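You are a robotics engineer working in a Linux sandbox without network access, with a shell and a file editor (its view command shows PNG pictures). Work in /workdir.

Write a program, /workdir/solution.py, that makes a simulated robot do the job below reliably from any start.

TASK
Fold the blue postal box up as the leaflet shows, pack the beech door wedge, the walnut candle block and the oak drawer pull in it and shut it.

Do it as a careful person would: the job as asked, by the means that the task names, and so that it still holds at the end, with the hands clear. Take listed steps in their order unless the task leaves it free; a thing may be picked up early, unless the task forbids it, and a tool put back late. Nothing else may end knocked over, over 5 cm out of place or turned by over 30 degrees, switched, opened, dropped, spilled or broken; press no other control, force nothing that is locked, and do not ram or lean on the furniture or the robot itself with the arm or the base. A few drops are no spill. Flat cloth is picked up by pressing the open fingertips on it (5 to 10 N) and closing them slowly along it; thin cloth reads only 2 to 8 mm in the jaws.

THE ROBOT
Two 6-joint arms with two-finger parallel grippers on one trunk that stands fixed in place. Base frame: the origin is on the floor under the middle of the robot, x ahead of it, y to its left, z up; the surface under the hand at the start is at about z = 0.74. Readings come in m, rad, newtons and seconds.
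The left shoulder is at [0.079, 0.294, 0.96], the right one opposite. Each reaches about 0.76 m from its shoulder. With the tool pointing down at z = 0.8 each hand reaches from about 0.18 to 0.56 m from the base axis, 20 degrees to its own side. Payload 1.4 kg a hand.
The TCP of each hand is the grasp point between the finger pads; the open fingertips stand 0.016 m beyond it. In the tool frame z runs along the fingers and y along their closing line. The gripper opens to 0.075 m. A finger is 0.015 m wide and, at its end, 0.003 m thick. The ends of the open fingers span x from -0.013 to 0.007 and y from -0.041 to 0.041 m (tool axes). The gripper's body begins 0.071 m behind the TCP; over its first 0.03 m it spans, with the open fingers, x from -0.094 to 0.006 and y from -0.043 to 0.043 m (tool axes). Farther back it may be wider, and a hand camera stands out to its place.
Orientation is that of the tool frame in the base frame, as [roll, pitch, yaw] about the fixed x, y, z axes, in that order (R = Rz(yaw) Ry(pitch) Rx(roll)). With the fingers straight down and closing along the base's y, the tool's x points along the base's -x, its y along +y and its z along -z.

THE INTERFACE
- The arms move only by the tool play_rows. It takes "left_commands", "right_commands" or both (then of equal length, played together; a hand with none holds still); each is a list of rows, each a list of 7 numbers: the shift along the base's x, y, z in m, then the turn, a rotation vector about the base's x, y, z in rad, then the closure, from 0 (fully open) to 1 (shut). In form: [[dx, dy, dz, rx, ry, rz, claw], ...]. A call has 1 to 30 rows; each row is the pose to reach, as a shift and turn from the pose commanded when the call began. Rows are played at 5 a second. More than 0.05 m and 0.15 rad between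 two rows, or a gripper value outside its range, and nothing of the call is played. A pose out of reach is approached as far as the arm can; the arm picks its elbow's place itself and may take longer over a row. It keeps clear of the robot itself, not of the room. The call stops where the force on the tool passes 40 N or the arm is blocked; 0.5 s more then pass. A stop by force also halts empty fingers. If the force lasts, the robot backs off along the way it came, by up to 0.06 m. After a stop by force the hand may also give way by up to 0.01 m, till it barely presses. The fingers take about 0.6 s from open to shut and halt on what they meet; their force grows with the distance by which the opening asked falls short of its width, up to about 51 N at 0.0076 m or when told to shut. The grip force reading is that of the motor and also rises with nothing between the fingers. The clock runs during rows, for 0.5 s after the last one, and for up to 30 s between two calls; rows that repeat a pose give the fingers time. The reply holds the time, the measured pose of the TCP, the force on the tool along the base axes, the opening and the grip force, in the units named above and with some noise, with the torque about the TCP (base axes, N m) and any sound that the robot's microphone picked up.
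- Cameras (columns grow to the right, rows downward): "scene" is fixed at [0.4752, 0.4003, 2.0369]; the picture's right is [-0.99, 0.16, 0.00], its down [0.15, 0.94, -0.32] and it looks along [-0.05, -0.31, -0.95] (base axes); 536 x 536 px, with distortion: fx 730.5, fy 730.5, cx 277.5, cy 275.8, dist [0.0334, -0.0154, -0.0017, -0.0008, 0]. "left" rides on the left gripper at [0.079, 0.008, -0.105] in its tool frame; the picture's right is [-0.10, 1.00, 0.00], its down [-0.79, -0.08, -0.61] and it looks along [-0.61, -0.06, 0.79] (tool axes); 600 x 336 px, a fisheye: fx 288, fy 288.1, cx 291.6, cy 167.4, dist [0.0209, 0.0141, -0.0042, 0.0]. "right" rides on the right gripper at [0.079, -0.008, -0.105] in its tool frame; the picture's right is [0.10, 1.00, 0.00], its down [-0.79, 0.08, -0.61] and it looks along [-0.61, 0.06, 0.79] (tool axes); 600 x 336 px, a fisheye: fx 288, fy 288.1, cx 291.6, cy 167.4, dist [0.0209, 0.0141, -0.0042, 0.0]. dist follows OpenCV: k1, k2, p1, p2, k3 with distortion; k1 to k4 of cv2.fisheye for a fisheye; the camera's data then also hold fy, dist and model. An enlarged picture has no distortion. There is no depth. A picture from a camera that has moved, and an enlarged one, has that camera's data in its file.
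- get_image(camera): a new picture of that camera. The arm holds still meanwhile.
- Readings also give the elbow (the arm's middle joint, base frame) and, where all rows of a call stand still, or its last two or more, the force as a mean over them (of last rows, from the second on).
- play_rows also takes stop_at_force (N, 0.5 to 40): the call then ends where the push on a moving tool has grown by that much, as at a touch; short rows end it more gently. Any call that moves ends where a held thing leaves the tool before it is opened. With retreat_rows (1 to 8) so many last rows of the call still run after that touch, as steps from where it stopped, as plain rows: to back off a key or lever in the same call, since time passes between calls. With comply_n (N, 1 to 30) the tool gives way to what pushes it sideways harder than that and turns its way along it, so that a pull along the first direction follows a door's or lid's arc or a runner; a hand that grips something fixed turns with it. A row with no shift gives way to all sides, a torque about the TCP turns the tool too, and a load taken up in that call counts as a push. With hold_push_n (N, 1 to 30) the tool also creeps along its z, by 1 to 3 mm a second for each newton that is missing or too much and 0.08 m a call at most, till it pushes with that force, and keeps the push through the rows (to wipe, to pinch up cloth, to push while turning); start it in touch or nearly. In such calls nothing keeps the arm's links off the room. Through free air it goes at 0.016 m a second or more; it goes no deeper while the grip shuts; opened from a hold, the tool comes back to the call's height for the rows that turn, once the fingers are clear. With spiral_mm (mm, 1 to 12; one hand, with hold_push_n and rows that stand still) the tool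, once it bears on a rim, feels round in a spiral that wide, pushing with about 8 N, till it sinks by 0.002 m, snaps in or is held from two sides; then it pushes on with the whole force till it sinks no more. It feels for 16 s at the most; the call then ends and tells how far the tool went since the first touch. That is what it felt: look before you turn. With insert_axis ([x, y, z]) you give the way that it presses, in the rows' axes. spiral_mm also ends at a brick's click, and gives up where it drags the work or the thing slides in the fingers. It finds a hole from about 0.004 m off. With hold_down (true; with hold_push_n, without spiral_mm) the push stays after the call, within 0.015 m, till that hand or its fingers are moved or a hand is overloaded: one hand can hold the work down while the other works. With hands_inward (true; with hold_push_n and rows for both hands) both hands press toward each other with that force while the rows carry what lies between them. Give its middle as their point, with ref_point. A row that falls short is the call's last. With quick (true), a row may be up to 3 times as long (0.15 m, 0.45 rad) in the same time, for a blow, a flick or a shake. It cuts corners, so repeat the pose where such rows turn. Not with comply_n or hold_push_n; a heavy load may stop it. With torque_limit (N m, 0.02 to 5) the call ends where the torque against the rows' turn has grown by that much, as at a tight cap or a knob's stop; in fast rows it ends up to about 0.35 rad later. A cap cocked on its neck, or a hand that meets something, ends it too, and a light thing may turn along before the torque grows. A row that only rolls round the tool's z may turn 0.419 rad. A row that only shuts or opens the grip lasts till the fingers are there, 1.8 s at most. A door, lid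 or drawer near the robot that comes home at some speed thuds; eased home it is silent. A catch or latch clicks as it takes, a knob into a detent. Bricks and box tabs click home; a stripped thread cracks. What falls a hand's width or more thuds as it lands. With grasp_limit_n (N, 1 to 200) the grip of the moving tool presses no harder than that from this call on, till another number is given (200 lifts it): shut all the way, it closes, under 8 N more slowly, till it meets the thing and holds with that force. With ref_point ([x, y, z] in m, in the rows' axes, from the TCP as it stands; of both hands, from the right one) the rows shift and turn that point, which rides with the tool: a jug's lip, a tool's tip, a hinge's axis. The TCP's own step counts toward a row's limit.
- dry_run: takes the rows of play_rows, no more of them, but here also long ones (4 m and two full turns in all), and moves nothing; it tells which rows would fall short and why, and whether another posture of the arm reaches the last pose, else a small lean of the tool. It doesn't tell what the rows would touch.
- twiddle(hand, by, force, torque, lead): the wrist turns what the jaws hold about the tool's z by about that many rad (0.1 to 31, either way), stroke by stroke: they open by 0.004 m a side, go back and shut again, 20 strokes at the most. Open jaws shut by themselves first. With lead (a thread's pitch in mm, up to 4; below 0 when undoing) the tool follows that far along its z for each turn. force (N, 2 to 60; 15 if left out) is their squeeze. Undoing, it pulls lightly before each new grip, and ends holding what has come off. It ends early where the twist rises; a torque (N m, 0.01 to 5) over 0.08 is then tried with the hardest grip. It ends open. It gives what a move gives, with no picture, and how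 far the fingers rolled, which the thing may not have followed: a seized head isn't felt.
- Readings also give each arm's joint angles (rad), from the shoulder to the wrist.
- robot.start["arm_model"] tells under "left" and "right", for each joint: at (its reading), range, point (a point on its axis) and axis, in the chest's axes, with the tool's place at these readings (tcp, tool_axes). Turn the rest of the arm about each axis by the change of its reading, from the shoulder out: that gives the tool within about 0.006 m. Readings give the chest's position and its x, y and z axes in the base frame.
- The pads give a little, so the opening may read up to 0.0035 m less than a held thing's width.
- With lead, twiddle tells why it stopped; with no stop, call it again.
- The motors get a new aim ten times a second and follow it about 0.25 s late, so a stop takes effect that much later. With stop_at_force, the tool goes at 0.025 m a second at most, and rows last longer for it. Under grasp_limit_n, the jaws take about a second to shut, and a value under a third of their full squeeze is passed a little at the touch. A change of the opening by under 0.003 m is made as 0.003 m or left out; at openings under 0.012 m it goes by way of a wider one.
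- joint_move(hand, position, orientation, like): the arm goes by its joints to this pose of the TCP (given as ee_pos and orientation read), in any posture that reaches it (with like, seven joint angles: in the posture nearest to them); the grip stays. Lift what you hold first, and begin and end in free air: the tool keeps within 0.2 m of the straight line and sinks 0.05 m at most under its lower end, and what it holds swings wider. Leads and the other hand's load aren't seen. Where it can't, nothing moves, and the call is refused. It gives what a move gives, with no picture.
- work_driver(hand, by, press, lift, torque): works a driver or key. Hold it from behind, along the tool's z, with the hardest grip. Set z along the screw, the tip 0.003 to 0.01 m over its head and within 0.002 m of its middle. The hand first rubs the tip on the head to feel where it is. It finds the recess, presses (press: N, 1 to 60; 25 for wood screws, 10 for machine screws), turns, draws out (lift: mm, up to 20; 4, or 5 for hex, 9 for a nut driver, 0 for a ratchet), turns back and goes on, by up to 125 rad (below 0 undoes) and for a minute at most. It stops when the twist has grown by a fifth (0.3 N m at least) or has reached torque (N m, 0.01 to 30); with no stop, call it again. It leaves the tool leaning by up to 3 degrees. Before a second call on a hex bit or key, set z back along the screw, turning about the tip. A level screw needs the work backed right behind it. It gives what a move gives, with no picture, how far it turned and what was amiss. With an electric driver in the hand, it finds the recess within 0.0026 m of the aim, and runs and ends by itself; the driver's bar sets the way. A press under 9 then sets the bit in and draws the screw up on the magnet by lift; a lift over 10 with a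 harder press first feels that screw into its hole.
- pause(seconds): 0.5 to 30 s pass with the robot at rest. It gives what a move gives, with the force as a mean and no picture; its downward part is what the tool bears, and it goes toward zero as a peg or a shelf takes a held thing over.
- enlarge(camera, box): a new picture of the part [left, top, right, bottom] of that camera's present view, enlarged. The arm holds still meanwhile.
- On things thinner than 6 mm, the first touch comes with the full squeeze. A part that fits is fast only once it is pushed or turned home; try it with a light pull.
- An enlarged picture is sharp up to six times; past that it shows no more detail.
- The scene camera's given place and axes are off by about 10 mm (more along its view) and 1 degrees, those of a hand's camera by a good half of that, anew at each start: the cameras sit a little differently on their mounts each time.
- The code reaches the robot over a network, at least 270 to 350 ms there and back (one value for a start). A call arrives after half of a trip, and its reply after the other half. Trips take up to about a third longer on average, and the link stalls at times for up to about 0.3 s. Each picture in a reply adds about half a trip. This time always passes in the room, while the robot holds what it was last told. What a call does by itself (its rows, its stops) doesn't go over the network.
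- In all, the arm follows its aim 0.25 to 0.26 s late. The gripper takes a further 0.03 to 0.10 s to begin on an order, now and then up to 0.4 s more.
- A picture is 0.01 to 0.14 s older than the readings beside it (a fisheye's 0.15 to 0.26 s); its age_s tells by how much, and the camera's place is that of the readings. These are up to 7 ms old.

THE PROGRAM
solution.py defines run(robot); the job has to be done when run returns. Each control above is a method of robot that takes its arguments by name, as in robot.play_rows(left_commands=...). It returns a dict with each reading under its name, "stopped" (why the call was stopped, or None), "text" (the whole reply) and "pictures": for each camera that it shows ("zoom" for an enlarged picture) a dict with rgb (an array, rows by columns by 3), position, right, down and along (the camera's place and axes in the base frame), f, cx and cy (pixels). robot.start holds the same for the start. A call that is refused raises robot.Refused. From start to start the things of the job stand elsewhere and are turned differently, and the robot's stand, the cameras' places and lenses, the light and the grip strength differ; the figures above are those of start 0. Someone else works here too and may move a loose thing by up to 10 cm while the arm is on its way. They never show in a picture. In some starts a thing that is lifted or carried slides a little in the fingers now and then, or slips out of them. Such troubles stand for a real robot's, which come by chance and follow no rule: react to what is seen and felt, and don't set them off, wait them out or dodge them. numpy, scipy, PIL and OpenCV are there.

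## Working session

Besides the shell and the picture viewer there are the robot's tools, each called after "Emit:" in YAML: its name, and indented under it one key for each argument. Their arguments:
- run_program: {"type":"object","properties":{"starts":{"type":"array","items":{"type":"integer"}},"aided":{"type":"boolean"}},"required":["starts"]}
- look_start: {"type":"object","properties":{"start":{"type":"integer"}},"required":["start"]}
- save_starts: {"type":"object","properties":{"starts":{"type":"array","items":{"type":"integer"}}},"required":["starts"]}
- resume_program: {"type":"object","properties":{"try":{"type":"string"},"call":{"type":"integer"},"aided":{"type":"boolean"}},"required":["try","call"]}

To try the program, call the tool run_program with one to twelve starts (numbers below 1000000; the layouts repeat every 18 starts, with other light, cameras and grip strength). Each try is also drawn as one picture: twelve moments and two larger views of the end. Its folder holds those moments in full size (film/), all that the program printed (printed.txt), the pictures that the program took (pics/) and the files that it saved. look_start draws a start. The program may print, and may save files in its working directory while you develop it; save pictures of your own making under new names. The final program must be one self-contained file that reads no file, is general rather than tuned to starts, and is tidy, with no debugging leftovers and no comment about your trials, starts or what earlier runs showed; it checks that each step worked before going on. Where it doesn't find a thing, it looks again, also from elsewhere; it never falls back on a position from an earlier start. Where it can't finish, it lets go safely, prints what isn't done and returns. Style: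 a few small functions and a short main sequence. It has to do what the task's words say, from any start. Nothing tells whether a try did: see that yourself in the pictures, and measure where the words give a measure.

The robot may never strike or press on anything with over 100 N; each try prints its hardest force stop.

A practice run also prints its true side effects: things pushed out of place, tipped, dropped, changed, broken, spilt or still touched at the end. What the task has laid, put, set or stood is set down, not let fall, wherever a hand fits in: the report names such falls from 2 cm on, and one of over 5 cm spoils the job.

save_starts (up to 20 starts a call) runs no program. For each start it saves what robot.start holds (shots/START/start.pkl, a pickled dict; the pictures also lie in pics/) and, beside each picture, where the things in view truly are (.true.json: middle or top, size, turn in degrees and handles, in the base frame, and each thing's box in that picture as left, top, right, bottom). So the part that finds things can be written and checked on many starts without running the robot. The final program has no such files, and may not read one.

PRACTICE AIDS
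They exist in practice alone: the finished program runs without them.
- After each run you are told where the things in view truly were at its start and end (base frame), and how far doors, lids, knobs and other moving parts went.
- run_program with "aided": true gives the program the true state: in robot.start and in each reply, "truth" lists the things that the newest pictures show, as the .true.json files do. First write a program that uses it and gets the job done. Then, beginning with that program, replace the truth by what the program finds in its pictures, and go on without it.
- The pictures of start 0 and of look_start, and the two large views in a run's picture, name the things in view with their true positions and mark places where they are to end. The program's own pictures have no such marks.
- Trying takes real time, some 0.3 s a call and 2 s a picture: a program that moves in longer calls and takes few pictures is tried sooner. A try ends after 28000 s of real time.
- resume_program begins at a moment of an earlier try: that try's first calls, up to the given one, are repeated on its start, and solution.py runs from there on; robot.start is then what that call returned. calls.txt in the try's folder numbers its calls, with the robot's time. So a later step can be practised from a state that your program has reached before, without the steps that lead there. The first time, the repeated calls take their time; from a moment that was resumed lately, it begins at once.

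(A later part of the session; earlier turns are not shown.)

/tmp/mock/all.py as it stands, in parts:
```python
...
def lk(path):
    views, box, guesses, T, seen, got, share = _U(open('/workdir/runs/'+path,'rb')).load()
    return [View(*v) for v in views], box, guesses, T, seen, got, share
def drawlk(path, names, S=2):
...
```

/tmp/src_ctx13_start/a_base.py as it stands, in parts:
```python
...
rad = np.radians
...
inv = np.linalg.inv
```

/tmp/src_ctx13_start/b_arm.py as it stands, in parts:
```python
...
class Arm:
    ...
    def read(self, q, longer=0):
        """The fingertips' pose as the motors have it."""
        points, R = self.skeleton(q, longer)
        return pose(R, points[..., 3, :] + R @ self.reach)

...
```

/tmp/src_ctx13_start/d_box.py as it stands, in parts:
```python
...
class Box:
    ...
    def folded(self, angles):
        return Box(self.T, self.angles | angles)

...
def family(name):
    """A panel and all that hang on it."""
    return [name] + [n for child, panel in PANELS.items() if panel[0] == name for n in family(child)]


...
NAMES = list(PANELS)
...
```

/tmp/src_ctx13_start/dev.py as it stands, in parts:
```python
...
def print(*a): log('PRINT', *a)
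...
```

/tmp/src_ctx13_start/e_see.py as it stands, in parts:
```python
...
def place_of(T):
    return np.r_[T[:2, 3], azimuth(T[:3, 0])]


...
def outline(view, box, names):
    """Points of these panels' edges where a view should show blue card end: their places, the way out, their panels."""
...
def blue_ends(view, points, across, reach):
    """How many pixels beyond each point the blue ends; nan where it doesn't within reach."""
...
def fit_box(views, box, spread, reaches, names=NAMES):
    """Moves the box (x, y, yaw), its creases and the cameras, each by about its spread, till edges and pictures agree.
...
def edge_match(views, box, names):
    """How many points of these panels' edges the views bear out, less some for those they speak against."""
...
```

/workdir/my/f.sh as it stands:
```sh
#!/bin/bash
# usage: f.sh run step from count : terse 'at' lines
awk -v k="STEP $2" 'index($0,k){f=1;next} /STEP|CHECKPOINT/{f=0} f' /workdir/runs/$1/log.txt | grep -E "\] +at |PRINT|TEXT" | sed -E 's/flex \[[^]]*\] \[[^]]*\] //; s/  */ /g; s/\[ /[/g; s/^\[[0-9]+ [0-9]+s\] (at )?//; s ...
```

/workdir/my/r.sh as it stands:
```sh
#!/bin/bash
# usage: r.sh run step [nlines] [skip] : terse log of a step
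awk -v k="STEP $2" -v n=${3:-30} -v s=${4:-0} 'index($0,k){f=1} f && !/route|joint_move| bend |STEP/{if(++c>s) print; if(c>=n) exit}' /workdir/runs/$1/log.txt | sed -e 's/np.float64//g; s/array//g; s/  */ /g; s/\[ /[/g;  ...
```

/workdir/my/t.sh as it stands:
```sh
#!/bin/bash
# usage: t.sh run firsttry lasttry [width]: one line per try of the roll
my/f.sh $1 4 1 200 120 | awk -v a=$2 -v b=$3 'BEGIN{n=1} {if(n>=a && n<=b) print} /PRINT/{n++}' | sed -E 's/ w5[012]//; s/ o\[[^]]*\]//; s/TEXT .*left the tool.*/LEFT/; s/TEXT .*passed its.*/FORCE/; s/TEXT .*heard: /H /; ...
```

```bash
cd /workdir && my/r.sh 069_start11 4 60 0 140 | grep -vE "BEND|PRESS" | head -42; echo; my/r.sh 069_start14 4 70 0 140 | grep -vE "BEND|PRESS" | head -40; cat my/off.py
```

```text
[232] plan ['front'] 0.017 left p[-0. -206. 81.] cam -0 lean 15 to -0
[235] look 0.53 0.1s moved 2 err 0.4 -0.7 0.3 side+:+4 fE+:+4 | 
[237] at [1 -100 82] off [1 1 2] F [10 -8 -1] w45 front=84 rim=24 inner=5
[238] at [1 -81 71] off [1 13 -4] F [8 -9 3] w50 front=92 rim=43 inner=11 side+=81 fE+=105 fE-=108
[239] at [1 -83 65] off [1 8 -3] F [-1 1 8] w50 front=91 rim=57 side+=82 fE+=100 fE-=98
[240] at [0 -83 61] off [0 9 0] F [0 1 10] w50 rim=64 inner=13 side+=84 fE+=102
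[241] at [1 -86 52] off [1 7 -5] F [6 0 8] w50 front=84 rim=90 inner=12 side+=90 fE+=95 side-=89 fE-=90
[242] at [1 -86 50] off [1 5 1] F [2 0 12] w50 rim=93 side+=91 side-=90 fE-=89
[243] at [0 -87 50] off [0 8 5] F [-7 8 6] w50 fE+=94
[244] at [0 -87 49] off [0 10 7] F [-7 6 6] w50 
[245] at [0 -87 48] off [0 13 9] F [-6 7 8] w50 rim=94 fE+=93
[246] at [0 -87 48] off [0 15 12] F [-4 7 8] w50 
[247] at [0 -87 48] off [0 18 16] F [-5 7 10] w50 fE+=92
[248] at [0 -88 48] off [0 6 18] F [9 -4 10] w50 rim=93 inner=14
[249] at [0 -86 48] off [0 2 20] F [10 -5 11] w50 front=85 inner=15
[250] at [1 -85 45] off [1 -3 21] F [8 -5 12] w50 front=86 rim=90 inner=29
[251] at [0 -71 18] off [0 -1 -1] F [7 -3 5] w35 front=88 rim=97 inner=51 side+=90 fE+=90 fE-=90
[252] at [0 -68 14] off [0 1 1] F [-1 0 7] w28 front=89 inner=58
[255] at [0 -77 18] off [0 1 -3] F [-4 5 -8] w8 front=90 rim=67.1 inner=112.9 back=2 side+=89 side-=89 box=(388, -147, 164.0, 2)
[257] at [2 -78 12] off [2 0 2] F [-1 2 9] w9 rim=72.9 inner=107.2 back=0 box=(388, -146, 164)
[260] at [-3 -87 94] off [-3 -6 1] F [0 -1 -3] w70 rim=76.2 inner=102.8
[262] LOOK 0.49 1.4s moved 5 err 4.7 0.1 0.1 front:-21 rim:-75 inner:-103 fE+:+6 | rim=76.4 inner=102.6
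[265] LOOK 0.50 0.1s moved 0 err 4.7 -0.2 0.1 front:-21 rim:-75 inner:-102 fE+:+6 | rim=76.6 inner=102.3
[265] PRINT the inner wall's tabs don't click home
[271] look 0.83 0.0s moved 4 err 1.2 -2.1 0.2 | 
[271] plan ['front'] 0.011 left p[-0. -163. 113.] cam -0 lean 15 to -0
[275] LOOK 0.40 0.1s moved 2 err 1.7 -4.3 0.1 front:-21 rim:-75 inner:-102 fE+:+6 fE-:-3 | 
[277] at [-1 -96 83] off [-1 12 2] F [12 -6 -1] w45 rim=76.8 inner=102.2
[278] at [12 -70 57] off [12 22 -17] F [11 -6 0] w51 rim=76.9 inner=102.1
[279] at [11 -87 32] off [11 -4 -27] F [10 -6 0] w51 
[280] at [4 -71 4] off [4 -1 -9] F [4 -3 2] w29 rim=77.7 inner=101.3
[283] at [5 -76 13] off [5 2 -8] F [-4 6 -9] w8 rim=75.7 inner=104.7 back=1 lid=1 box=(387, -143, 165.0, 3)
[285] at [6 -77 4] off [6 1 -6] F [1 2 8] w9 rim=78.3 inner=102.0 back=0 lid=0 box=(387, -143, 165)
[288] at [-4 -86 95] off [-4 -4 2] F [0 -1 -4] w70 inner=100.7
[290] LOOK 0.48 1.3s moved 5 err 4.3 -0.2 0.2 front:-21 rim:-77 inner:-101 fE+:+6 fE-:-3 | 
[293] LOOK 0.50 0.1s moved 1 err 5.4 -0.4 0.2 front:-21 rim:-77 inner:-101 fE+:+6 fE-:-3 | 
[293] PRINT the inner wall's tabs don't click home
[299] look 0.81 0.0s moved 4 err 1.4 -2.0 0.2 | 
[299] plan ['front'] 0.006 left p[0. -163. 113.] cam -0 lean 15 to -0
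[303] LOOK 0.40 0.1s moved 1 err 2.0 -3.3 0.2 front:-21 rim:-77 inner:-101 fE+:+6 fE-:-3 | 

[278] plan ['front'] 0.005 right p[-0. -204. 81.] cam -0 lean 15 to 180
[281] look 0.64 0.1s moved 1 err -0.5 1.0 -0.1 | 
[283] at [0 -98 81] off [0 0 2] F [-2 -11 -1] w45 front=82 rim=38 inner=5 back=1 box=(383, -205, 84.0, 1)
[284] at [0 -83 70] off [0 9 -4] F [-1 -8 2] w50 front=92 rim=43 inner=11 back=0 fE+=99 fE-=105 box=(383, -205, 84)
[285] at [-1 -82 62] off [-1 8 -5] F [-2 1 9] w51 rim=60 inner=12 fE+=104 side-=82 fE-=104
[286] at [-1 -81 56] off [-1 14 -3] F [-1 9 8] w51 front=91 rim=69 inner=13 fE+=105 side-=85 fE-=105
[287] at [-1 -81 50] off [-1 18 -4] F [-2 9 9] w51 front=90 rim=83 fE+=103 side-=89 fE-=104
[288] at [-1 -84 45] off [-1 20 -3] F [-2 10 10] w51 front=88 rim=93 fE+=98 side-=92 fE-=99
[289] at [-1 -85 47] off [-1 11 6] F [-2 -4 5] w51 fE-=98
[290] at [-1 -85 47] off [-1 6 9] F [-2 -5 7] w51 rim=94 fE+=97 fE-=97
[291] at [-1 -84 47] off [-1 3 13] F [-2 -4 8] w51 
[292] at [0 -84 47] off [0 -2 18] F [-3 -3 11] w51 
[293] at [0 -84 46] off [0 -6 20] F [-3 -4 10] w51 front=87 inner=14 fE+=96 fE-=96
[294] at [0 -77 45] off [0 -9 30] F [-6 -2 15] w34 inner=18 fE+=95 fE-=95 box=(383, -205, 85)
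[295] at [2 -70 12] off [2 -5 5] F [-3 -2 10] w34 front=90 rim=98 inner=51 side+=90 fE+=90 side-=90 fE-=90
[296] TEXT ['stopped in row 3 (right hand): the held thing left the tool; the commanded pose is now the measured one']
[296] at [3 -71 13] off [3 -1 0] F [0 0 1] w29 inner=56 side-=91
[299] at [3 -77 20] off [3 1 -1] F [2 1 -8] w9 rim=67.5 inner=112.4 back=2 side+=89 side-=89 box=(381, -205, 84.0, 2)
[301] at [1 -77 13] off [1 1 3] F [1 1 11] w9 rim=70.3 inner=109.9 back=0 side+=88 box=(381, -205, 84)
[304] at [-5 -81 91] off [-5 0 -2] F [1 0 -4] w70 rim=69.8 inner=108.0 side-=88? box=(380, -206, 84)
[307] look 0.49 1.3s moved 3 err 0.7 -0.0 -0.0 rim:+13 inner:-10 | inner=107.8
[308] at [-8 -78 68] off [-8 -2 -1] F [-1 1 -4] w2 rim=69.9 inner=107.4 box=(382, -205, 84)
[309] at [42 -77 66] off [-3 -1 -3] F [0 0 -4] w2 inner=107.1
[310] at [-47 -81 74] off [-2 -5 5] F [1 0 -3] w2 inner=106.6
[311] at [4 -76 73] off [4 0 4] F [0 0 -2] w2 rim=70.0 inner=106.2
[314] look 0.50 0.1s moved 5 err -1.8 -0.6 -0.1 rim:+13 inner:-8 | inner=106.1
[314] PRINT the inner wall's tabs don't click home
[321] look 0.60 0.0s moved 2 err -0.1 0.2 0.0 rim:+16 inner:-8 | 
[321] plan ['front'] -0.004 right p[0. -62. 113.] cam -0 lean 15 to 180
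[321] SLIDE from [0.381 -0.207 83.723] to [0.36 -0.06 155.728]
[323] item err beech [0. -0. 1.] [(0.754, 0)]
[323] refit beech [0. 0. 0.] [0.83]
[324] item err walnut [-2. -1. -1.] [(0.754, 0)]
[324] refit walnut [0. 0. 0.] [0.85]
[325] item err oak [-0. -0. -1.] [(0.754, 0)]
[325] refit oak [0. 0. 0.] [0.83]
[325] plan ['floor'] 0.019 right p[-88. -40. 84.] cam 90 lean 0 to -180
[328] look 0.54 0.1s moved 2 err 1.7 -0.2 0.1 front:-3 rim:+19 inner:-8 | 
[335] LOOK 0.60 0.1s moved 7 err 5.0 0.5 0.2 front:-3 rim:+21 | inner=105.6 side-=89 box=(359, -55, 156)
[335] slid [7.063 -2.496 0.174]
"""offline: exec the sources, then a snippet"""
import os,sys,numpy as np
os.makedirs('/tmp/mock',exist_ok=True); os.chdir('/tmp/mock')
import glob
src=''.join(open(f).read() for f in sorted(glob.glob('/workdir/src/[a-z]_*.py')))+open('/workdir/src/dev.py').read()+open('/workdir/my/vv.py').read()+open('/workdir/my/mock.py').read()+open('/workdir/my/lk.py').read()
open('/tmp/mock/all.py','w').write(src)
G={'__name__':'<run_path>'}; exec(compile(src,'/tmp/mock/all.py','exec'),G)
G['print']=print; G['log']=lambda *a:print(*[('%.3f'%x if isinstance(x,float) else x) for x in a]); G['publish']()
exec(compile(open('/workdir/'+sys.argv[1]).read() if len(sys.argv)>1 else sys.stdin.read(),'snip','exec'),G)
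```

```bash
cd /workdir && cat my/lk.py my/vv.py | head -70; cat src/c_cam.py | sed -n 20,60p; sed -n 1,112p src/d_box.py
```

```text
def lk(path):
    views, box, guesses, T, seen, got, share = _U(open('/workdir/runs/'+path,'rb')).load()
    return [View(*v) for v in views], box, guesses, T, seen, got, share
def drawlk(path, names, S=2):
    views, box, guesses, T, seen, got, share = lk(path); ims=[]
    for v in views:
        im=cv2.resize(v.picture['rgb'],None,fx=S,fy=S,interpolation=cv2.INTER_CUBIC)
        for b,c in ((T,(0,255,0)),(got,(255,0,0))):
            if b is None: continue
            for n in names:
                k=NAMES.index(n); dots(im,project(v.picture,v.T,apply(b.frames()[k],EDGES[OWNERS==k,:3])),c,S,1)
        ims.append(im)
    h=max(i.shape[0] for i in ims)
    return np.hstack([np.pad(i,((0,h-i.shape[0]),(0,0),(0,0))) for i in ims])
def drawit(path,fit=None,S=1.5,h=100):
    views,name,middle,span,taken,T,r=_U(open('/workdir/runs/'+path,'rb')).load(); ims=[]
    P=r[0] if fit is None else fit([View(*v) for v in views],name,middle,span)
    for v in views:
        v=View(*v); im=v.picture['rgb'].copy()
        if v.picture.get('model')=='fisheye':
            x,y=project(v.picture,v.T,T[:3,3]+0.014*Z).astype(int).clip(0,[600,336]); off=np.array([x-h,y-h]); k=S
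            im=np.pad(im,((h,h),(h,h),(0,0)))[y:y+2*h,x:x+2*h]
        else: off=0; k=2*h*S/536
        im=cv2.resize(im,(int(2*h*S),)*2,interpolation=cv2.INTER_AREA)
        for Q,c in ((T,(0,255,0)),(P,(255,0,0))): dots(im,project(v.picture,v.T,apply(Q,item_corners(name)))-off,c,k,2)
        ims.append(im)
    return np.hstack(ims)
import pickle,json,glob
IDS=[i for i in range(59) if i!=22]
def start(i): return pickle.load(open(f'/workdir/shots/{i}/start.pkl','rb'))
def truth(i):
    T={}
    for j in [i]+[k for k in IDS if k%18==i%18]:
      for c in ['left','right','scene']:
        for t in json.load(open(f'/workdir/shots/{j}/pics/000_{c}.true.json'))['things']: T.setdefault(t['name'],t)
    b=T['blue postal box']
    return np.r_[b['centre'][:2],rad(b['yaw'])],{n.split()[0]:np.r_[t['centre'][:2],rad(t['yaw'])] for n,t in T.items() if n.split()[0] in ('beech','walnut','oak')}
def show(ims,cols,name='a'):
    ims=list(ims)+[0*ims[0]]*(-len(ims)%cols)
    cv2.imwrite(f'/workdir/my/{name}.png',np.vstack([np.hstack(ims[r:r+cols]) for r in range(0,len(ims),cols)])[...,::-1])
def label(im,t): im=np.ascontiguousarray(im); cv2.putText(im,str(t),(4,16),0,.55,(255,255,0),2); return im
def dots(im,px,c=(255,0,0),s=1,r=1):
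    for x,y in px:
        if abs(x)<5000 and abs(y)<5000: cv2.circle(im,(int(round((x+.5)*s-.5)),int(round((y+.5)*s-.5))),r,c,-1)
def scene_view(i):
    p=start(i)['pictures']['scene']; b,it=truth(i); v=View(p,camera_pose(p),(.02,.03))
    s=sight_blank(v,Box(flat_pose(*b)))
    if s: v.T=s[0]
    return v if s else None
    elif k is not None:
        r2 = np.minimum(x * x + y * y, 1.0)
        s = np.polyval([k[4], k[1], k[0], 1], r2)
        x, y = (x * s + 2 * k[2] * x * y + k[3] * (r2 + 2 * x * x),
                y * s + k[2] * (r2 + 2 * y * y) + 2 * k[3] * x * y)
    return np.stack([picture["f"] * x + picture["cx"], picture.get("fy", picture["f"]) * y + picture["cy"]], -1)


def sample(image, pixels):
    return map_coordinates(image, [pixels[..., 1], pixels[..., 0]], order=1, cval=np.nan)


def ramp(values, low, high):
    return np.clip((values - low) / (high - low), 0, 1)


def blurred(image, by):
    return cv2.GaussianBlur(image, (0, 0), by)


class View:
    """A picture's colours, the true pose of its camera, and the doubt of that pose (m, rad)."""

    def __init__(self, picture, T, doubt=(0.002, 0.005)):
        self.picture, self.T, self.doubt = picture, T, doubt
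        r, g, b = self.colours = cv2.split(blurred(picture["rgb"].astype(np.float32), 0.7))
        self.blue, self.hue = b - r, (b - r) / (b + r + 30)
        self.card = ramp(self.hue, 0.13, 0.22) - ramp(self.hue, -0.03, -0.1)      # 1 on blue, -1 on wood, 0 on grey
        self.yellow, self.brown = (g - b) / (g + b + 200), 100 * (r - g) / (g + 30) ** 2

    def read(self, image, points):
        return sample(image, project(self.picture, self.T, points))

    def grain(self, points):
        """The size of a pixel at some points."""
        return np.linalg.norm(points - self.T[:3, 3], axis=-1) / self.picture["f"]

    def across(self, points, along, outward):
        """The way out over edges, square to them and to the line of sight."""
        across = unit(np.cross(points - self.T[:3, 3], along))
        return across * np.sign((across * outward).sum(-1, keepdims=True))


# ---------------------------------------------------------------- the box

def mirrored(half):
    return half + [(-u, v) for u, v in half[::-1]]


def box_panels():
    """Name: (parent, a point of the crease, outward direction, outline), flat, from the floor's middle.

    u runs across the blank and v toward the lid; the figures are in mm."""
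    panels = {
        "floor": (None, (0, 0), (0, 1), mirrored([(86.5, -81.5), (86.5, 81.5)])),
        "front": ("floor", (0, -81.5), (0, -1), mirrored([(88, -132.3), (88, -81.5)])),
        "rim": ("front", (0, -132.3), (0, -1), mirrored([(84, -139.2), (84, -132.3)])),
        "inner": ("rim", (0, -139.2), (0, -1), mirrored([(80.9, -188.3), (83.7, -139.2)])),
        "back": ("floor", (0, 81.5), (0, 1), mirrored([(86.4, 81.5), (86.4, 132.5)])),
        "lid": ("back", (0, 132.5), (0, 1), mirrored([(82.5, 132.5), (82.5, 285.3)])),
        "flap": ("lid", (0, 285.3), (0, 1), mirrored([(77, 285.3), (65.5, 327.5)]))}
    ear = [(89.8, 78.5), (135.6, 78.5), (135.6, 118), (125.9, 137.3), (89.8, 137.3)]
    wing = [(82, 138.4), (89.5, 139.7), (98.5, 145.6), (106.5, 154), (116, 168.6), (124.6, 185.6),
            (124.6, 261.7), (82, 278)]
    for s, tag in ((1, "+"), (-1, "-")):
        wall = [(86.5, -78.5), (137.4, -78.5), (137.4, 78.5), (86.5, 78.5)]
        panels["side" + tag] = ("floor", (86.5 * s, 0), (s, 0), [(u * s, v) for u, v in wall][::s])
        panels["wing" + tag] = ("lid", (82 * s, 0), (s, 0), [(u * s, v) for u, v in wing][::s])
        for e, end in ((1, "back ear"), (-1, "front ear")):
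            panels[end + tag] = ("side" + tag, (0, 78.5 * e), (0, e), [(u * s, v * e) for u, v in ear][::s * e])
    return {name: (parent, np.r_[np.array(at) / 1e3, CARD / 2], np.r_[out, 0.0], np.array(outline) / 1e3)
            for name, (parent, at, out, outline) in panels.items()}


PANELS = box_panels()


class Box:
    """Where the box stands and how far each crease is folded."""

    def __init__(self, T, angles=None):
        self.T, self.angles = T, dict.fromkeys(PANELS, 0.0) | (angles or {})

    def frame(self, name):
        """Takes points of the flat blank's panel to where they are now."""
        parent, at, out, _ = PANELS[name]
        if parent is None:
            return self.T
        R = turn(np.cross(out, Z) * self.angles[name])
        return self.frame(parent) @ pose(R, at - R @ at)

    def frames(self):
        return np.array([self.frame(name) for name in PANELS])

    def folded(self, angles):
        return Box(self.T, self.angles | angles)

    def crease(self, name):
        """The frame of a panel's crease in that of the box: x leads on into the unfolded panel, z to the inside."""
        parent, at, out, _ = PANELS[name]
        return inv(self.T) @ self.frame(parent) @ pose(np.c_[out, np.cross(Z, out), Z], at)

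    def corners(self, names=PANELS):
        """Of these panels, in the box's frame."""
        local = Box(np.eye(4), self.angles)
        return np.vstack([apply(local.frame(n), np.c_[PANELS[n][3], 0 * PANELS[n][3][:, 0]]) for n in names])

    def edges(self):
        """Points along all edges, in the box's frame."""
        return apply(Box(np.eye(4), self.angles).frames()[OWNERS[::5]], EDGES[::5, None, :3])[:, 0]

    def blocks(self, names=PANELS):
        """Blocks round those of these panels that don't lie on the table."""
        blocks = [(self.frame(n), np.r_[PANELS[n][3].min(0), 0], np.r_[PANELS[n][3].max(0), CARD]) for n in names]
        return [(T, low, high) for T, low, high in blocks if T[2, 2] < 0.99 or T[2, 3] > TABLE + 0.01]


def depth(name):
    """How far a panel reaches from its crease."""
    _, at, out, outline = PANELS[name]
    return ((outline - at[:2]) @ out[:2]).max()


def family(name):
    """A panel and all that hang on it."""
    return [name] + [n for child, panel in PANELS.items() if panel[0] == name for n in family(child)]


def edge_points(name, step=0.005):
    """Points round a flat panel, the outward direction at each, and whether the card is cut there."""
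    outline, found = np.pad(PANELS[name][3], ((0, 0), (0, 1))), []
    creases = [panel[1:3] for other, panel in PANELS.items() if panel[0] and name in (other, panel[0])]
    for a, b in zip(outline, np.roll(outline, -1, 0)):
        count, along = int((np.linalg.norm(b - a) - 0.001) / step), unit(b - a)
        cut = not any(abs((a - at) @ out) + abs((b - at) @ out) < 0.002 for at, out in creases)
        for p in (a + b) / 2 + np.outer(np.arange(count) - (count - 1) / 2, along * step):
            if not (p[1] < -0.188 and 0.028 < abs(p[0]) < 0.067):       # the tabs stand out here
                found.append(np.r_[p, np.cross(along, Z), cut])
    return np.array(found)


def bounds(name):
    """The half planes whose common part is a flat panel."""
    outline = PANELS[name][3]
    normals = unit(np.roll(outline, -1, 0) - outline)[:, ::-1] * [1, -1]
    return np.resize(np.c_[normals, (normals * outline).sum(1)], (8, 3))


NAMES = list(PANELS)
EDGES = np.vstack([edge_points(name) for name in NAMES])
OWNERS = np.concatenate([[k] * len(edge_points(name)) for k, name in enumerate(NAMES)])
BOUNDS = np.array([bounds(name) for name in NAMES])
MOVES = np.array([[name in family(crease) for crease in NAMES[1:]] for name in NAMES])
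```

```bash
cd /workdir && python3 my/off.py <<'E'
im=drawlk('069_start11/look_0262.pkl',['front','rim','inner','side+','side-','front ear+','front ear-'],1.2)
cv2.imwrite('/workdir/my/a.png',im[...,::-1])
E
```

```text
(no output)
```

View /workdir/my/a.png

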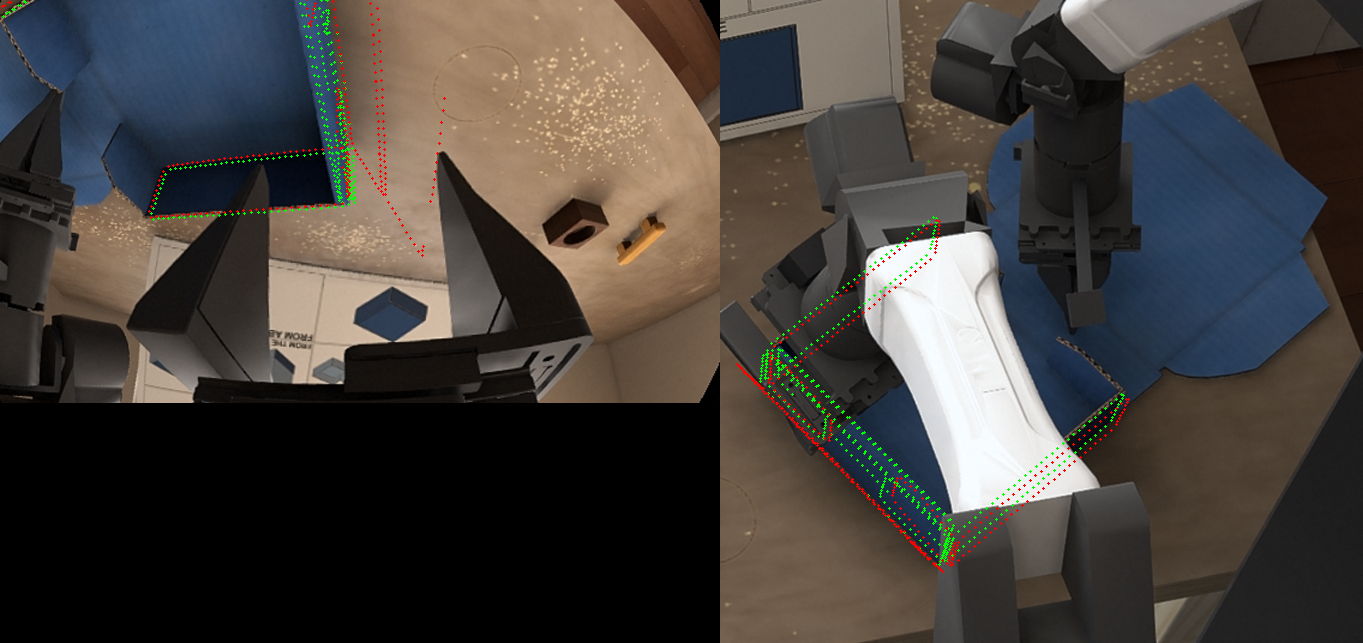

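```bash
cd /workdir && python3 my/off.py <<'E'
views, box, guesses, T, seen_, got, share = lk('069_start11/look_0262.pkl')
unsure = {name for guess in guesses for name in guess}
moving = {name for crease in unsure for name in family(crease)}
loose = {name for name in NAMES if abs(box.angles[name]) > 0.08} | unsure
spread = np.r_[0.015, 0.015, 0.08, [rad(4 if name in loose else 0.7) for name in NAMES[1:]]]
now, seen = fit_box(views, box, np.r_[spread[:3], spread[3:] / 3], (24, 14, 8, 5), set(NAMES) - moving)[:2]
print(place_of(inv(T.T)@now.T)*[1e3,1e3,57.3], place_of(inv(T.T)@box.T)*[1e3,1e3,57.3], moving)
sc=[(edge_match(seen[:1], now.folded(g), moving),edge_match(seen[1:], now.folded(g), moving),{k:round(np.degrees(v)) for k,v in g.items()}) for g in guesses]
print(sc[0]); 
for s in sorted(sc,key=lambda s:-s[0]-s[1])[:4]: print(s)
print({k:round(np.degrees(v)) for k,v in got.angles.items()})
for g in (guesses[0], dict(front=rad(69),rim=0,inner=0)):
  for v in seen:
    p,a,o=outline(v,now.folded(g),moving); off=blue_ends(v,p,a,3); inner, outer = (v.read(v.card, p + side * a) for side in (-4, 3))
    print({NAMES[k]:((o==k).sum(), np.isfinite(off[o==k]).sum(), (inner[o==k]<-.5).sum(), (outer[o==k]>.5).sum()) for k in set(o)})
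E
```

```text
[2.998 1.842 0.065] [-0.461 -0.475 -0.069] {'back ear-', 'back ear+', 'inner', 'rim', 'side-', 'front ear+', 'side+', 'front ear-', 'front'}
(np.float64(32.67720640170155), np.float64(37.70181944951336), {'front': 90, 'rim': 81, 'inner': 98, 'side+': 89, 'side-': 89, 'front ear+': 90, 'front ear-': 90})
(np.float64(9.711102984130203), np.float64(67.42837775564459), {'front': 69, 'rim': 0, 'inner': 0})
(np.float64(32.67720640170155), np.float64(37.70181944951336), {'front': 90, 'rim': 81, 'inner': 98, 'side+': 89, 'side-': 89, 'front ear+': 90, 'front ear-': 90})
(np.float64(14.511102984130208), np.float64(39.42109645886639), {'front': 69, 'rim': 15, 'inner': 15})
(np.float64(14.140917367853428), np.float64(29.14710115201511), {'front': 69, 'rim': 57, 'inner': 57})
{'floor': 0, 'front': 69, 'rim': 1, 'inner': 0, 'back': 0, 'lid': 0, 'flap': 0, 'side+': 89, 'wing+': 0, 'back ear+': 90, 'front ear+': 96, 'side-': 87, 'wing-': 2, 'back ear-': 84, 'front ear-': 91}
{'rim': (np.int64(1), np.int64(1), np.int64(0), np.int64(0)), 'side+': (np.int64(3), np.int64(0), np.int64(3), np.int64(0)), 'back ear+': (np.int64(10), np.int64(6), np.int64(2), np.int64(0)), 'side-': (np.int64(31), np.int64(24), np.int64(4), np.int64(0)), 'back ear-': (np.int64(11), np.int64(7), np.int64(0), np.int64(0))}
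{'front': (np.int64(47), np.int64(22), np.int64(1), np.int64(0)), 'rim': (np.int64(1), np.int64(0), np.int64(0), np.int64(0)), 'side+': (np.int64(31), np.int64(9), np.int64(0), np.int64(0)), 'back ear+': (np.int64(11), np.int64(11), np.int64(0), np.int64(0)), 'front ear+': (np.int64(1), np.int64(0), np.int64(0), np.int64(0)), 'side-': (np.int64(32), np.int64(2), np.int64(0), np.int64(0)), 'back ear-': (np.int64(12), np.int64(0), np.int64(0), np.int64(0))}
{'inner': (np.int64(24), np.int64(0), np.int64(24), np.int64(0)), 'side+': (np.int64(3), np.int64(0), np.int64(3), np.int64(0)), 'back ear+': (np.int64(9), np.int64(6), np.int64(3), np.int64(6)), 'front ear+': (np.int64(3), np.int64(0), np.int64(0), np.int64(3)), 'side-': (np.int64(35), np.int64(24), np.int64(3), np.int64(0)), 'back ear-': (np.int64(11), np.int64(8), np.int64(0), np.int64(3)), 'front ear-': (np.int64(17), np.int64(2), np.int64(0), np.int64(15))}
{'front': (np.int64(40), np.int64(25), np.int64(0), np.int64(0)), 'rim': (np.int64(31), np.int64(20), np.int64(0), np.int64(0)), 'inner': (np.int64(24), np.int64(17), np.int64(0), np.int64(0)), 'side+': (np.int64(31), np.int64(5), np.int64(0), np.int64(0)), 'back ear+': (np.int64(11), np.int64(10), np.int64(0), np.int64(1)), 'front ear+': (np.int64(13), np.int64(0), np.int64(0), np.int64(8)), 'side-': (np.int64(32), np.int64(0), np.int64(3), np.int64(0)), 'back ear-': (np.int64(11), np.int64(0), np.int64(0), np.int64(0)), 'front ear-': (np.int64(19), np.int64(0), np.int64(0), np.int64(0))}
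```

```bash
cd /workdir && for s in 0 2 3 5 7 9 10 12 13 14 16; do echo "== 068-$s"; my/t.sh 068_start$s 1 1 700; done
```

```text
== 068-0
-102,96 F0 w45 f83 r14 i6|-76,85 F2 f93 r27 i13 e109 e110|-65,66 F6 f92 r56 e106 e106|-67,62 F7 f90 r63 i14 s82 e104 s82 e103|-69,58 F8 f88 r68 s83 e103 s83 e102|-68,54 F9 r74 s85 e104 s85 e103|-70,45 F8 f85 r88 s90 e101 s90 e101|-70,42 F10 r92 s92 e100 s92 e99|-69,41 F15 w35 f86 r88 i22 e99 s91 e98|-70,41 F19 w34 r87 i25 e98 s92 e97|-77,11 F7 w33 f89 r97 i62 s90 e90 s90 e90|-68,11 F1 w30 r96 i57|-78,16 F-8 w9 f90 r69 i110 s88 s88|-79,9 F10 w9 r75 i105 s89 s89|-81,92 F-4 w70 r76 i102 s88?|H click, click']|-72,70 F-3 w3 r80 i98 s89|

== 068-2
-97,95 F-1 w45 f82 r24 i6|-74,82 F2 f92 r36 i11 e108 e102|-68,66 F4 r58 i13 e106 s82 e104|-71,61 F8 f91 r63 i14 s84 e103 s83|-70,58 F9 r68 s85 e104 s84 e105|-73,52 F8 f88 r80 i15 s88 e100 s88 e101|-73,45 F8 f87 r93 s91 e96 s92 e97|-70,42 F14 w35 f86 i19 e93 e95|-74,22 F6 w32 f89 r97 i53 s90 e90 s90 e90|-68,18 F3 w30|-75,22 F-8 w8 f90 r66 i113 s89 s89|-77,17 F12 w9 r73 i106|FORCE|-84,93 F-4 w70 r78 i100|H click, click']|-76,69 F-3 w4 r80 i98|

== 068-3
-97,93 F0 w45 f82 r27 i6|-75,79 F3 f91 r42 i11 e102 e98|-70,67 F5 r56 i16 s83 e99|-74,59 F6 f87 r72 s85 e93 s85 e94|-75,53 F6 f84 r83 s88 e91 s88 e91|-75,47 F8 r92 s90 e90 s90 e90|-77,42 F8 r88 i29|-73,30 F7 w31 f88 r97 i42|-71,22 F7 w29 f89 i50|-80,25 F-7 w9 f90 r72 i107 s88 s88|-79,22 F14 w9 r76 i103 s89 s89|H click, click']|-87,95 F-2 w70 r80 i98|

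== 068-5
-102,95 F0 w45 f86 r10 i6 e89 e89|-79,86 F2 f93 r24 i13 e116 e107|-68,69 F4 r51 s82 e113 e105|-71,64 F8 f90 r61 s83 e100 s81 e103|-70,60 F8 f89 r66 i14 s84 s83 e104|-70,55 F8 r72 s85 e101 s85 e105|-73,47 F7 f85 r88 s90 e96 s90 e100|-73,44 F10 r93 s91 e95 s92 e99|-74,41 F15 r91 i18|-70,39 F16 w35 r82 i34 e94 e97|-76,10 F6 w31 f89 r97 i63 s90 e90 s90 e90|-69,12 F2 w28 r96 i58|-79,17 F-9 w8 f90 r66 i113 s89 s89|-79,11 F10 w9 r73 i106|-79,92 F-4 w70 r75 i103|H click, click']|-71,70 F-4 w4 r80 i98|

== 068-7
-91,98 F0 w45 f86 r24 i5|-72,80 F1 w49 f93 r41 i12 e109 e102|-68,69 F4 w49 r55 i13 e110 s80 e106|-70,66 F3 f92 r58 i12 e104 s81|-71,66 F5|-71,64 F4 r60|-71,62 F5 f91 r63 s83 s82 e107|-72,60 F6 r65 i13 s83|-71,59 F6 r67 s84 e105|-71,57 F6 r69 s85 s84 e108|-71,55 F6 r72 s85|-79,47 F5 f82 r92 s91 e96 s91 e98|-80,42 F15 f83 r88 i25 s92 s92 e97|-75,41 F16 w31 f84 r78 i45 e95 e95|-76,40 F18 w30 f85 r76 i50 e94 s91 e93|-75,6 F5 w28 f89 r97 i63 s90 e90 s90 e90|-69,13 F2 w28 r96 i60|-79,15 F-10 w9 f90 r70 i109 s88 s88|-80,5 F9 w9 r75 i104 s89 s89|-85,95 F-3 w70 r78 i101|H click, click']|-73,74 F-3 w3 r80 i98|

== 068-9
-88,95 F0 w45 f84 r32 i5 e88|-73,78 F3 f92 r46 i10 e98 e103|-70,70 F6 r48 i22 e99 s83|-72,69 F4 f91 r49 i24 e98 e96|-72,67 F5 r50 s82 s84|-72,61 F4 f89 r60 s83 e96 e95|-72,59 F4 r61 i27 s84|-73,54 F4 f87 r68 i28 s85 e94 s85 e93|-77,35 F5 f88 r94 i34 s89 e90 s89 e90|-73,34 F6 w28 r96 i38 s90 s90|LEFT|-71,33 F2 w28 r97 i43|-69,29 F6 w29 f89 i44|-74,39 F-3 w10 f90 r70 i104 s88 s88|-77,28 F14 w11 r69 i106|-82,93 F-4 w70 f52 r54 i60 s85 e86 e87|

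== 068-10
-93,95 F0 w45 f83 r28 i5|-72,82 F4 f92 r38 i12 s79 e98 e104|-68,70 F8 r34 i36 s82 e102|-71,61 F8 f86 r41 i50 s80 e90 e90|-73,55 F7 r40 i58 s81 e89|-73,49 F9 r37 i72 s82|-74,41 F7 f88 r38 i83 s83 s83|LEFT|-70,39 F2 w31 r36 i95 s84 s84 e89|-71,34 F13 w27 f89 r36 i103 s85 s85|-70,26 F10 w28 r39 i107 e90 e90|-67,20 F3 w31 r38 i110 s86 s86|-79,22 F-8 w8 f91 r57 i121 s88 s88|-77,17 F12 w9 f90 r59 i119|-80,93 F-5 w70 f52 r33 i70 s78 e88 e88|

== 068-12
-92,99 F-1 w45 f87 r22 i5 e89|-75,82 F3 f92 r38 i12 e106 e106|-69,68 F5 r57 i13 s81|-71,68 F3 f91 r59 e104 e104|-71,67 F4 r60 s82 s82|-71,63 F5 f90 r63 e105 e105|-71,61 F5 r66 s83 e106 s83|-71,60 F5 r68 s84 s84 e106|-71,57 F5 r70|-71,55 F4 r73 s85 s85|-78,48 F5 f81 r92 s91 e97 s91 e95|-77,44 F10 f83 r89 i23 s92 s92 e96|-75,43 F12 w34 f84 r80 i38 e96 s91 e94|-75,11 F5 w28 f90 r98 i59 s90 e90 s90 e90|-70,15 F0 w29 f89 r96 i61|-80,14 F-11 w9 f90 r69 i110 s88 s88|-81,4 F8 w9 r72 i107|-85,96 F-4 w70 r76 i102 s89 s89?|H click, click']|-74,72 F-4 w3 r82 i96|

== 068-13

== 068-14
-90,94 F0 w45 f84 r31 i6 e89|-71,75 F1 f92 r49 i11 e106 e103|-68,66 F8 r58 i14 s82 s82 e104|-70,62 F8 r64 i15 s84 e105 s84 e105|-69,59 F9 i20|-72,52 F7 f88 r76 i21 s88 e101 s88 e102|-74,40 F7 r95 i20 s91 e93 s91 e92|-75,32 F9 w32 r98 i40 e90 e90|-70,20 F7 w30 f89 i51|-79,24 F-6 w8 f90 r69 i110 s88 s88|-79,18 F12 w9 r78 i101 s89 s89|H click, click']|-87,94 F-2 w70 r80 i99|

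== 068-16
-103,99 F0 w45 f87 r6 i5|-76,88 F3 f94 r21 i14 s82 e130 e104|-67,71 F7 f93 r50 e113 s72 e115|-71,67 F8 f90 r58 e100 s74 e114|-71,63 F10 f89 r64 s83 e99 s76 e115|-70,60 F10 r68 s84 e100 s79 e118|-69,57 F10 f90 r70 s85 e102 s81 e122|-68,54 F12 f91 r71 e104 s83 e125|-69,47 F10 f90 r82 s89 e103 s92 e128|-69,46 F15|-69,45 F16 e127|-70,44 F18|-71,44 F19|-71,44 F17 e126|-71,44 F22 r83|-71,44 F21|-71,44 F22|-71,44 F21 e102 e125|-71,44 F21|-71,44 F22|-71,43 F21 e124|-71,43 F21|-71,43 F21|-71,43 F21|-81,93 F-4 w70 f51 r48 i1 e92 s80 e90|
```

```bash
cd /workdir && cat src/b_arm.py | sed -n 1,149p; sed -n 1,45p src/h_plan.py
```

```text
# ---------------------------------------------------------------- arms

JOINTS = [0, 1, 3, 4, 5, 6]
# Spread of an arm's unknowns: joint zeros, foot pose, camera pose, play, sag and the links' lengths.
ARM_SPREAD = np.array([[.02, .03, .03, .04, .04, .04], [.007] * 3 + [.012] * 3,
                       [.005, .005, .01] + [.008] * 3, [.002] * 6, [0, .01, .01, .01, .01, 0], [.001, .003, .003, .001, 0, 0]])
PLAY = -0.002
# In rad: each joint's friction, its growth with the load (N m), and the sag with that load.
FRICTION = np.array([[8.2, 8, 6, 11.5, 12, 12.7], [0, 2.1, 2.3, 4, 13, 0], [0, -0.4, -0.6, 0, 0, 0]]) / 1e3
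STIFFNESS = np.array([80.0, 80, 80, 10, 10, 10])    # of the joints, N m / rad


class Arm:
    """One arm: its kinematics, their measured errors, and the friction of its joints."""
    load = np.zeros((0, 4))      # balls that fill what the hand carries

    def __init__(self, start, side):
        model = start["arm_model"][side]
        point, axes = np.array(model["point"])[JOINTS], np.array(model["tool_axes"])
        self.side, self.sign = side, np.sign(model["axis"][0][2])
        self.range = np.array(model["range"])[JOINTS]
        self.q = np.array(model["at"])[JOINTS]
        self.foot = np.r_[point[0, :2], point[1, 2]] + start["chest position"]
        wrist = point[5] + axes[2] * (axes[2] @ (point[4] - point[5]))
        self.links = np.linalg.norm([np.r_[(point[1] - point[0])[:2], 0], point[2] - point[1],
                                     point[3] - point[2], wrist - point[3]], axis=1)
        self.crook = self.q[1] + self.q[2] - np.arccos(unit(point[3] - point[2])[2])
        self.reach = axes @ (model["tcp"] - wrist) + TIP * Z
        seen = camera_pose(start["pictures"][side])
        self.mount = inv(self.read(self.q)) @ seen
        outward = np.sign(self.foot[1])      # at rest the arm swings out, the farther if the scene camera looks past it
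        self.aside = outward * (1.55 if outward * start["pictures"]["scene"]["position"][1] > 0.55 else 0.75)
        self.error = 0 * ARM_SPREAD
        self.aim, self.goal = self.q.copy(), self.q.copy()
        self.way = np.zeros(6)
        self.claw, self.width, self.force, self.push = 0.0, JAW, np.zeros(3), np.zeros(6)

    def skeleton(self, q, longer=0):
        """Shoulder, elbow, forearm's end and wrist, and the tool's axes, for joint angles q."""
        swing = about(2, self.sign * q[..., 0])
        pitch = np.cumsum(q[..., 1:4], -1)
        angles = np.concatenate([np.full_like(q[..., :1], np.pi / 2), pitch - [0, self.crook, 0]], -1)
        bones = np.stack([np.sin(angles), 0 * angles, np.cos(angles)], -1) * (self.links + longer)[:, None]
        R = (swing @ about(1, pitch[..., 2]) @ about(0, self.sign * (q[..., 4] - np.pi / 2))
             @ about(2, self.sign * q[..., 5]))
        return np.cumsum(bones, -2) @ np.swapaxes(swing, -1, -2) + self.foot, R

    def read(self, q, longer=0):
        """The fingertips' pose as the motors have it."""
        points, R = self.skeleton(q, longer)
        return pose(R, points[..., 3, :] + R @ self.reach)

    def bend(self, q, way, error):
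        """How far the joints truly stand from their readings."""
        pitch = np.cumsum(q[..., 1:4], -1) - [0, self.crook, 0]
        lever = np.sin(pitch)
        load = np.stack([0 * q[..., 0], lever[..., 0] + lever[..., 1], lever[..., 1], lever[..., 2],
                         (q[..., 4] - np.pi / 2) * np.cos(pitch[..., 2]), 0 * q[..., 0]], -1)
        return error[0] + (error[3] + PLAY) * way + error[4] * load

    def footing(self, error):
        return pose(p=self.foot) @ small_pose(error[1]) @ pose(p=-self.foot)

    def tip(self, q=None, way=None, error=None):
        """The fingertips' true pose."""
        q, way = (self.q, self.way) if q is None else (q, 0 if way is None else way)
        error = self.error if error is None else error
        return self.footing(error) @ self.read(q + self.bend(q, way, error), error[5, :4])

    def camera(self, q=None, way=None):
        return self.tip(q, way) @ self.mount @ small_pose(self.error[2])

    def solve(self, T):
        """Joint readings for true fingertip poses, and how far inside their ranges they stay."""
        T = inv(self.footing(self.error)) @ T
        wrist = T[..., :3, 3] - T[..., :3, :3] @ self.reach - self.foot
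        swing = azimuth(wrist)
        M = about(2, -swing) @ T[..., :3, :3]
        pitch = np.arctan2(M[..., 0, 2], M[..., 2, 2]) % (2 * np.pi)
        out, upper, fore, last = self.links + self.error[5, :4]
        r = np.hypot(wrist[..., 0], wrist[..., 1]) - out - last * np.sin(pitch)
        h = wrist[..., 2] - last * np.cos(pitch)
        cosine = (r * r + h * h - upper ** 2 - fore ** 2) / (2 * upper * fore)
        elbow = np.arccos(np.clip(cosine, -1, 1))
        shoulder = np.arctan2(r, h) - np.arctan2(fore * np.sin(elbow), upper + fore * np.cos(elbow))
        q = np.stack([self.sign * swing, shoulder, elbow + self.crook, pitch - shoulder - elbow - self.crook,
                      np.pi / 2 - self.sign * np.arcsin(np.clip(M[..., 1, 2], -1, 1)),
                      self.sign * np.arctan2(M[..., 1, 0], M[..., 1, 1])], -1)
        q = q - self.bend(q - self.error[0], 0, self.error)
        return q, self.margin(q) - 5 * np.maximum(cosine - 1, 0)

    def margin(self, q):
        """How far joint angles stay inside their ranges, and from a stretched elbow."""
        inside = np.minimum(q - self.range[:, 0], self.range[:, 1] - q).min(-1)
        return np.minimum(inside, q[..., 2] - self.crook - 0.3)

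    def strain(self, q, push):
        """How far the aims must lie beyond the joints for the fingertips to give a force and a torque."""
        T, nudged = self.read(q)[..., None, :, :], self.read(q[..., None, :] + 1e-5 * np.eye(6))
        spin = (nudged[..., :3, :3] @ np.swapaxes(T[..., :3, :3], -1, -2))[..., [2, 0, 1], [1, 2, 0]]
        levers = np.concatenate([nudged[..., :3, 3] - T[..., :3, 3], spin], -1) / 1e-5
        return (levers * wrench(push)[..., None, :]).sum(-1) / STIFFNESS

    def lag(self, q, way):
        """How far the joints stay behind their aims: their friction grows with the weight they bear."""
        points, R = self.skeleton(q)
        out = heading(self.sign * q[0])
        shoulder, elbow, fore, wrist = points @ out
        hand = wrist + 0.07 * R[:, 2] @ out
        forearm = 9.8 * (hand - elbow) + 7.8 * (fore - elbow)
        load = np.array([0, forearm + 29.4 * (elbow - shoulder), forearm, 9.8 * (hand - fore),
                         0.7 * R[:, 2] @ np.cross(Z, out), 0])
        return way * (FRICTION[0] + FRICTION[1] * np.abs(load)) + FRICTION[2] * load

    def aims(self, path):
        """Motor aims that make the joints follow a path in spite of their friction."""
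        at, aims = self.goal, []
        for q in path:
            moved = np.abs(q - at) > 0.0015
            self.way = np.where(moved, np.sign(q - at), self.way)
            at = np.where(moved, q, at)
            aims.append(q + self.lag(q, self.way) - (self.error[3] + PLAY) * self.way)
        return np.array(aims)

    def nudged(self, q):
        """Aims for a small correction of an arm that stands free."""
        short = q - (self.error[3] + PLAY) * self.way - self.q
        way = np.where(np.abs(short) > 0.0025, np.sign(short), 0)
        back = self.q + 0.5 * short + 0.9 * self.lag(q, way)
        aim = np.where(way == 0, self.aim, np.where(way == self.way, self.aim + 0.9 * short, back))
        self.way = np.where(way == 0, self.way, way)
        return aim

    def rows(self, aims, claws):
        tcp = self.read(np.vstack([self.aim, aims])) @ pose(p=-TIP * Z)
        turns = turn_of(tcp[1:, :3, :3] @ tcp[0, :3, :3].T)
        return np.c_[tcp[1:, :3, 3] - tcp[0, :3, 3], turns, claws].tolist()

    def rest(self):
        """After a stop the motors aim at where the joints are."""
        self.aim, self.goal, self.push = self.q.copy(), self.q.copy(), np.zeros(6)

    def take(self, reply):
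        if self.side + "_joint angles" in reply:
            self.q = np.array(reply[self.side + "_joint angles"])[JOINTS]
            self.width = reply[self.side + "_grip_width"]
            self.force = np.array(reply[self.side + "_force"])


# ---------------------------------------------------------------- planning

Stroke = namedtuple("Stroke", "poses widths pushes speed")      # of the fingertips, in the box's frame
# The other hand may press at one of a work's holds, if it also reaches the later poses that go with that one.
Work = namedtuple("Work", "strokes holds press cost how later", defaults=(None,))
Task = namedtuple("Task", "works moving states enough", defaults=((), 0.006))   # states: angles that moving panels pass
Plan = namedtuple("Plan", "room arm work hold")                 # hold: the other hand's pose in the box's frame
AMPLE = 0.02                                                    # more room than this is no better
HOLD, HOVER = 15.0, 0.06                                        # the holding hand's push, and its height before
HOLD_TURNS = np.array([(yaw, toward, lean) for yaw in rad(np.arange(0, 360, 24)) for lean in rad([12, 30, 45])
                       for toward in rad(np.arange(0, 360, 30 if lean > 0.3 else 90))])


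def stroke(frame, R, points, widths, pushes=(0, 0, 0), speed=0.08, side=np.zeros(3)):
    """The pad of the finger on that side (with none, the middle) goes through points of a frame."""
    points = np.atleast_2d(points)
    widths = np.broadcast_to(widths, len(points))
    aside = R[..., 1] * np.sign(R[..., 1] @ side)[..., None] * widths[:, None] / 2
    return Stroke(frame @ pose(R, points - aside), widths, wrench(pushes, frame[:3, :3]) + np.zeros((len(points), 6)), speed)


def chain(*strokes):
    return Stroke(*(np.concatenate([s[k] for s in strokes]) for k in range(3)), strokes[0].speed)


def arc(radius, angles, along=0.0):
    """Points round a crease, in its frame."""
    angles = np.atleast_1d(angles)
    return np.c_[radius * np.cos(angles), along + 0 * angles, radius * np.sin(angles)]


def corner_drop(R):
    """How far the fingertips' lowest corner lies under their middle."""
    return 0.006 * np.abs(R[..., 2, 0])


def elbow_room(arm, T, width, push, things, panels):
    """The balls of an arm at some poses and at its aims for them, and the room that it has, in m or tens of rad."""
    q, margin = arm.solve(T)
    aim = q + arm.strain(q, push)
    balls, aimed = arm_balls(arm, q, width), arm_balls(arm, aim, width)
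    margin = np.minimum.reduce([margin, arm.margin(aim), 2.25 - q[..., 2]])
    card = np.minimum(gaps(balls, panels), over_table(balls))[..., TIPS:].min(-1)
```

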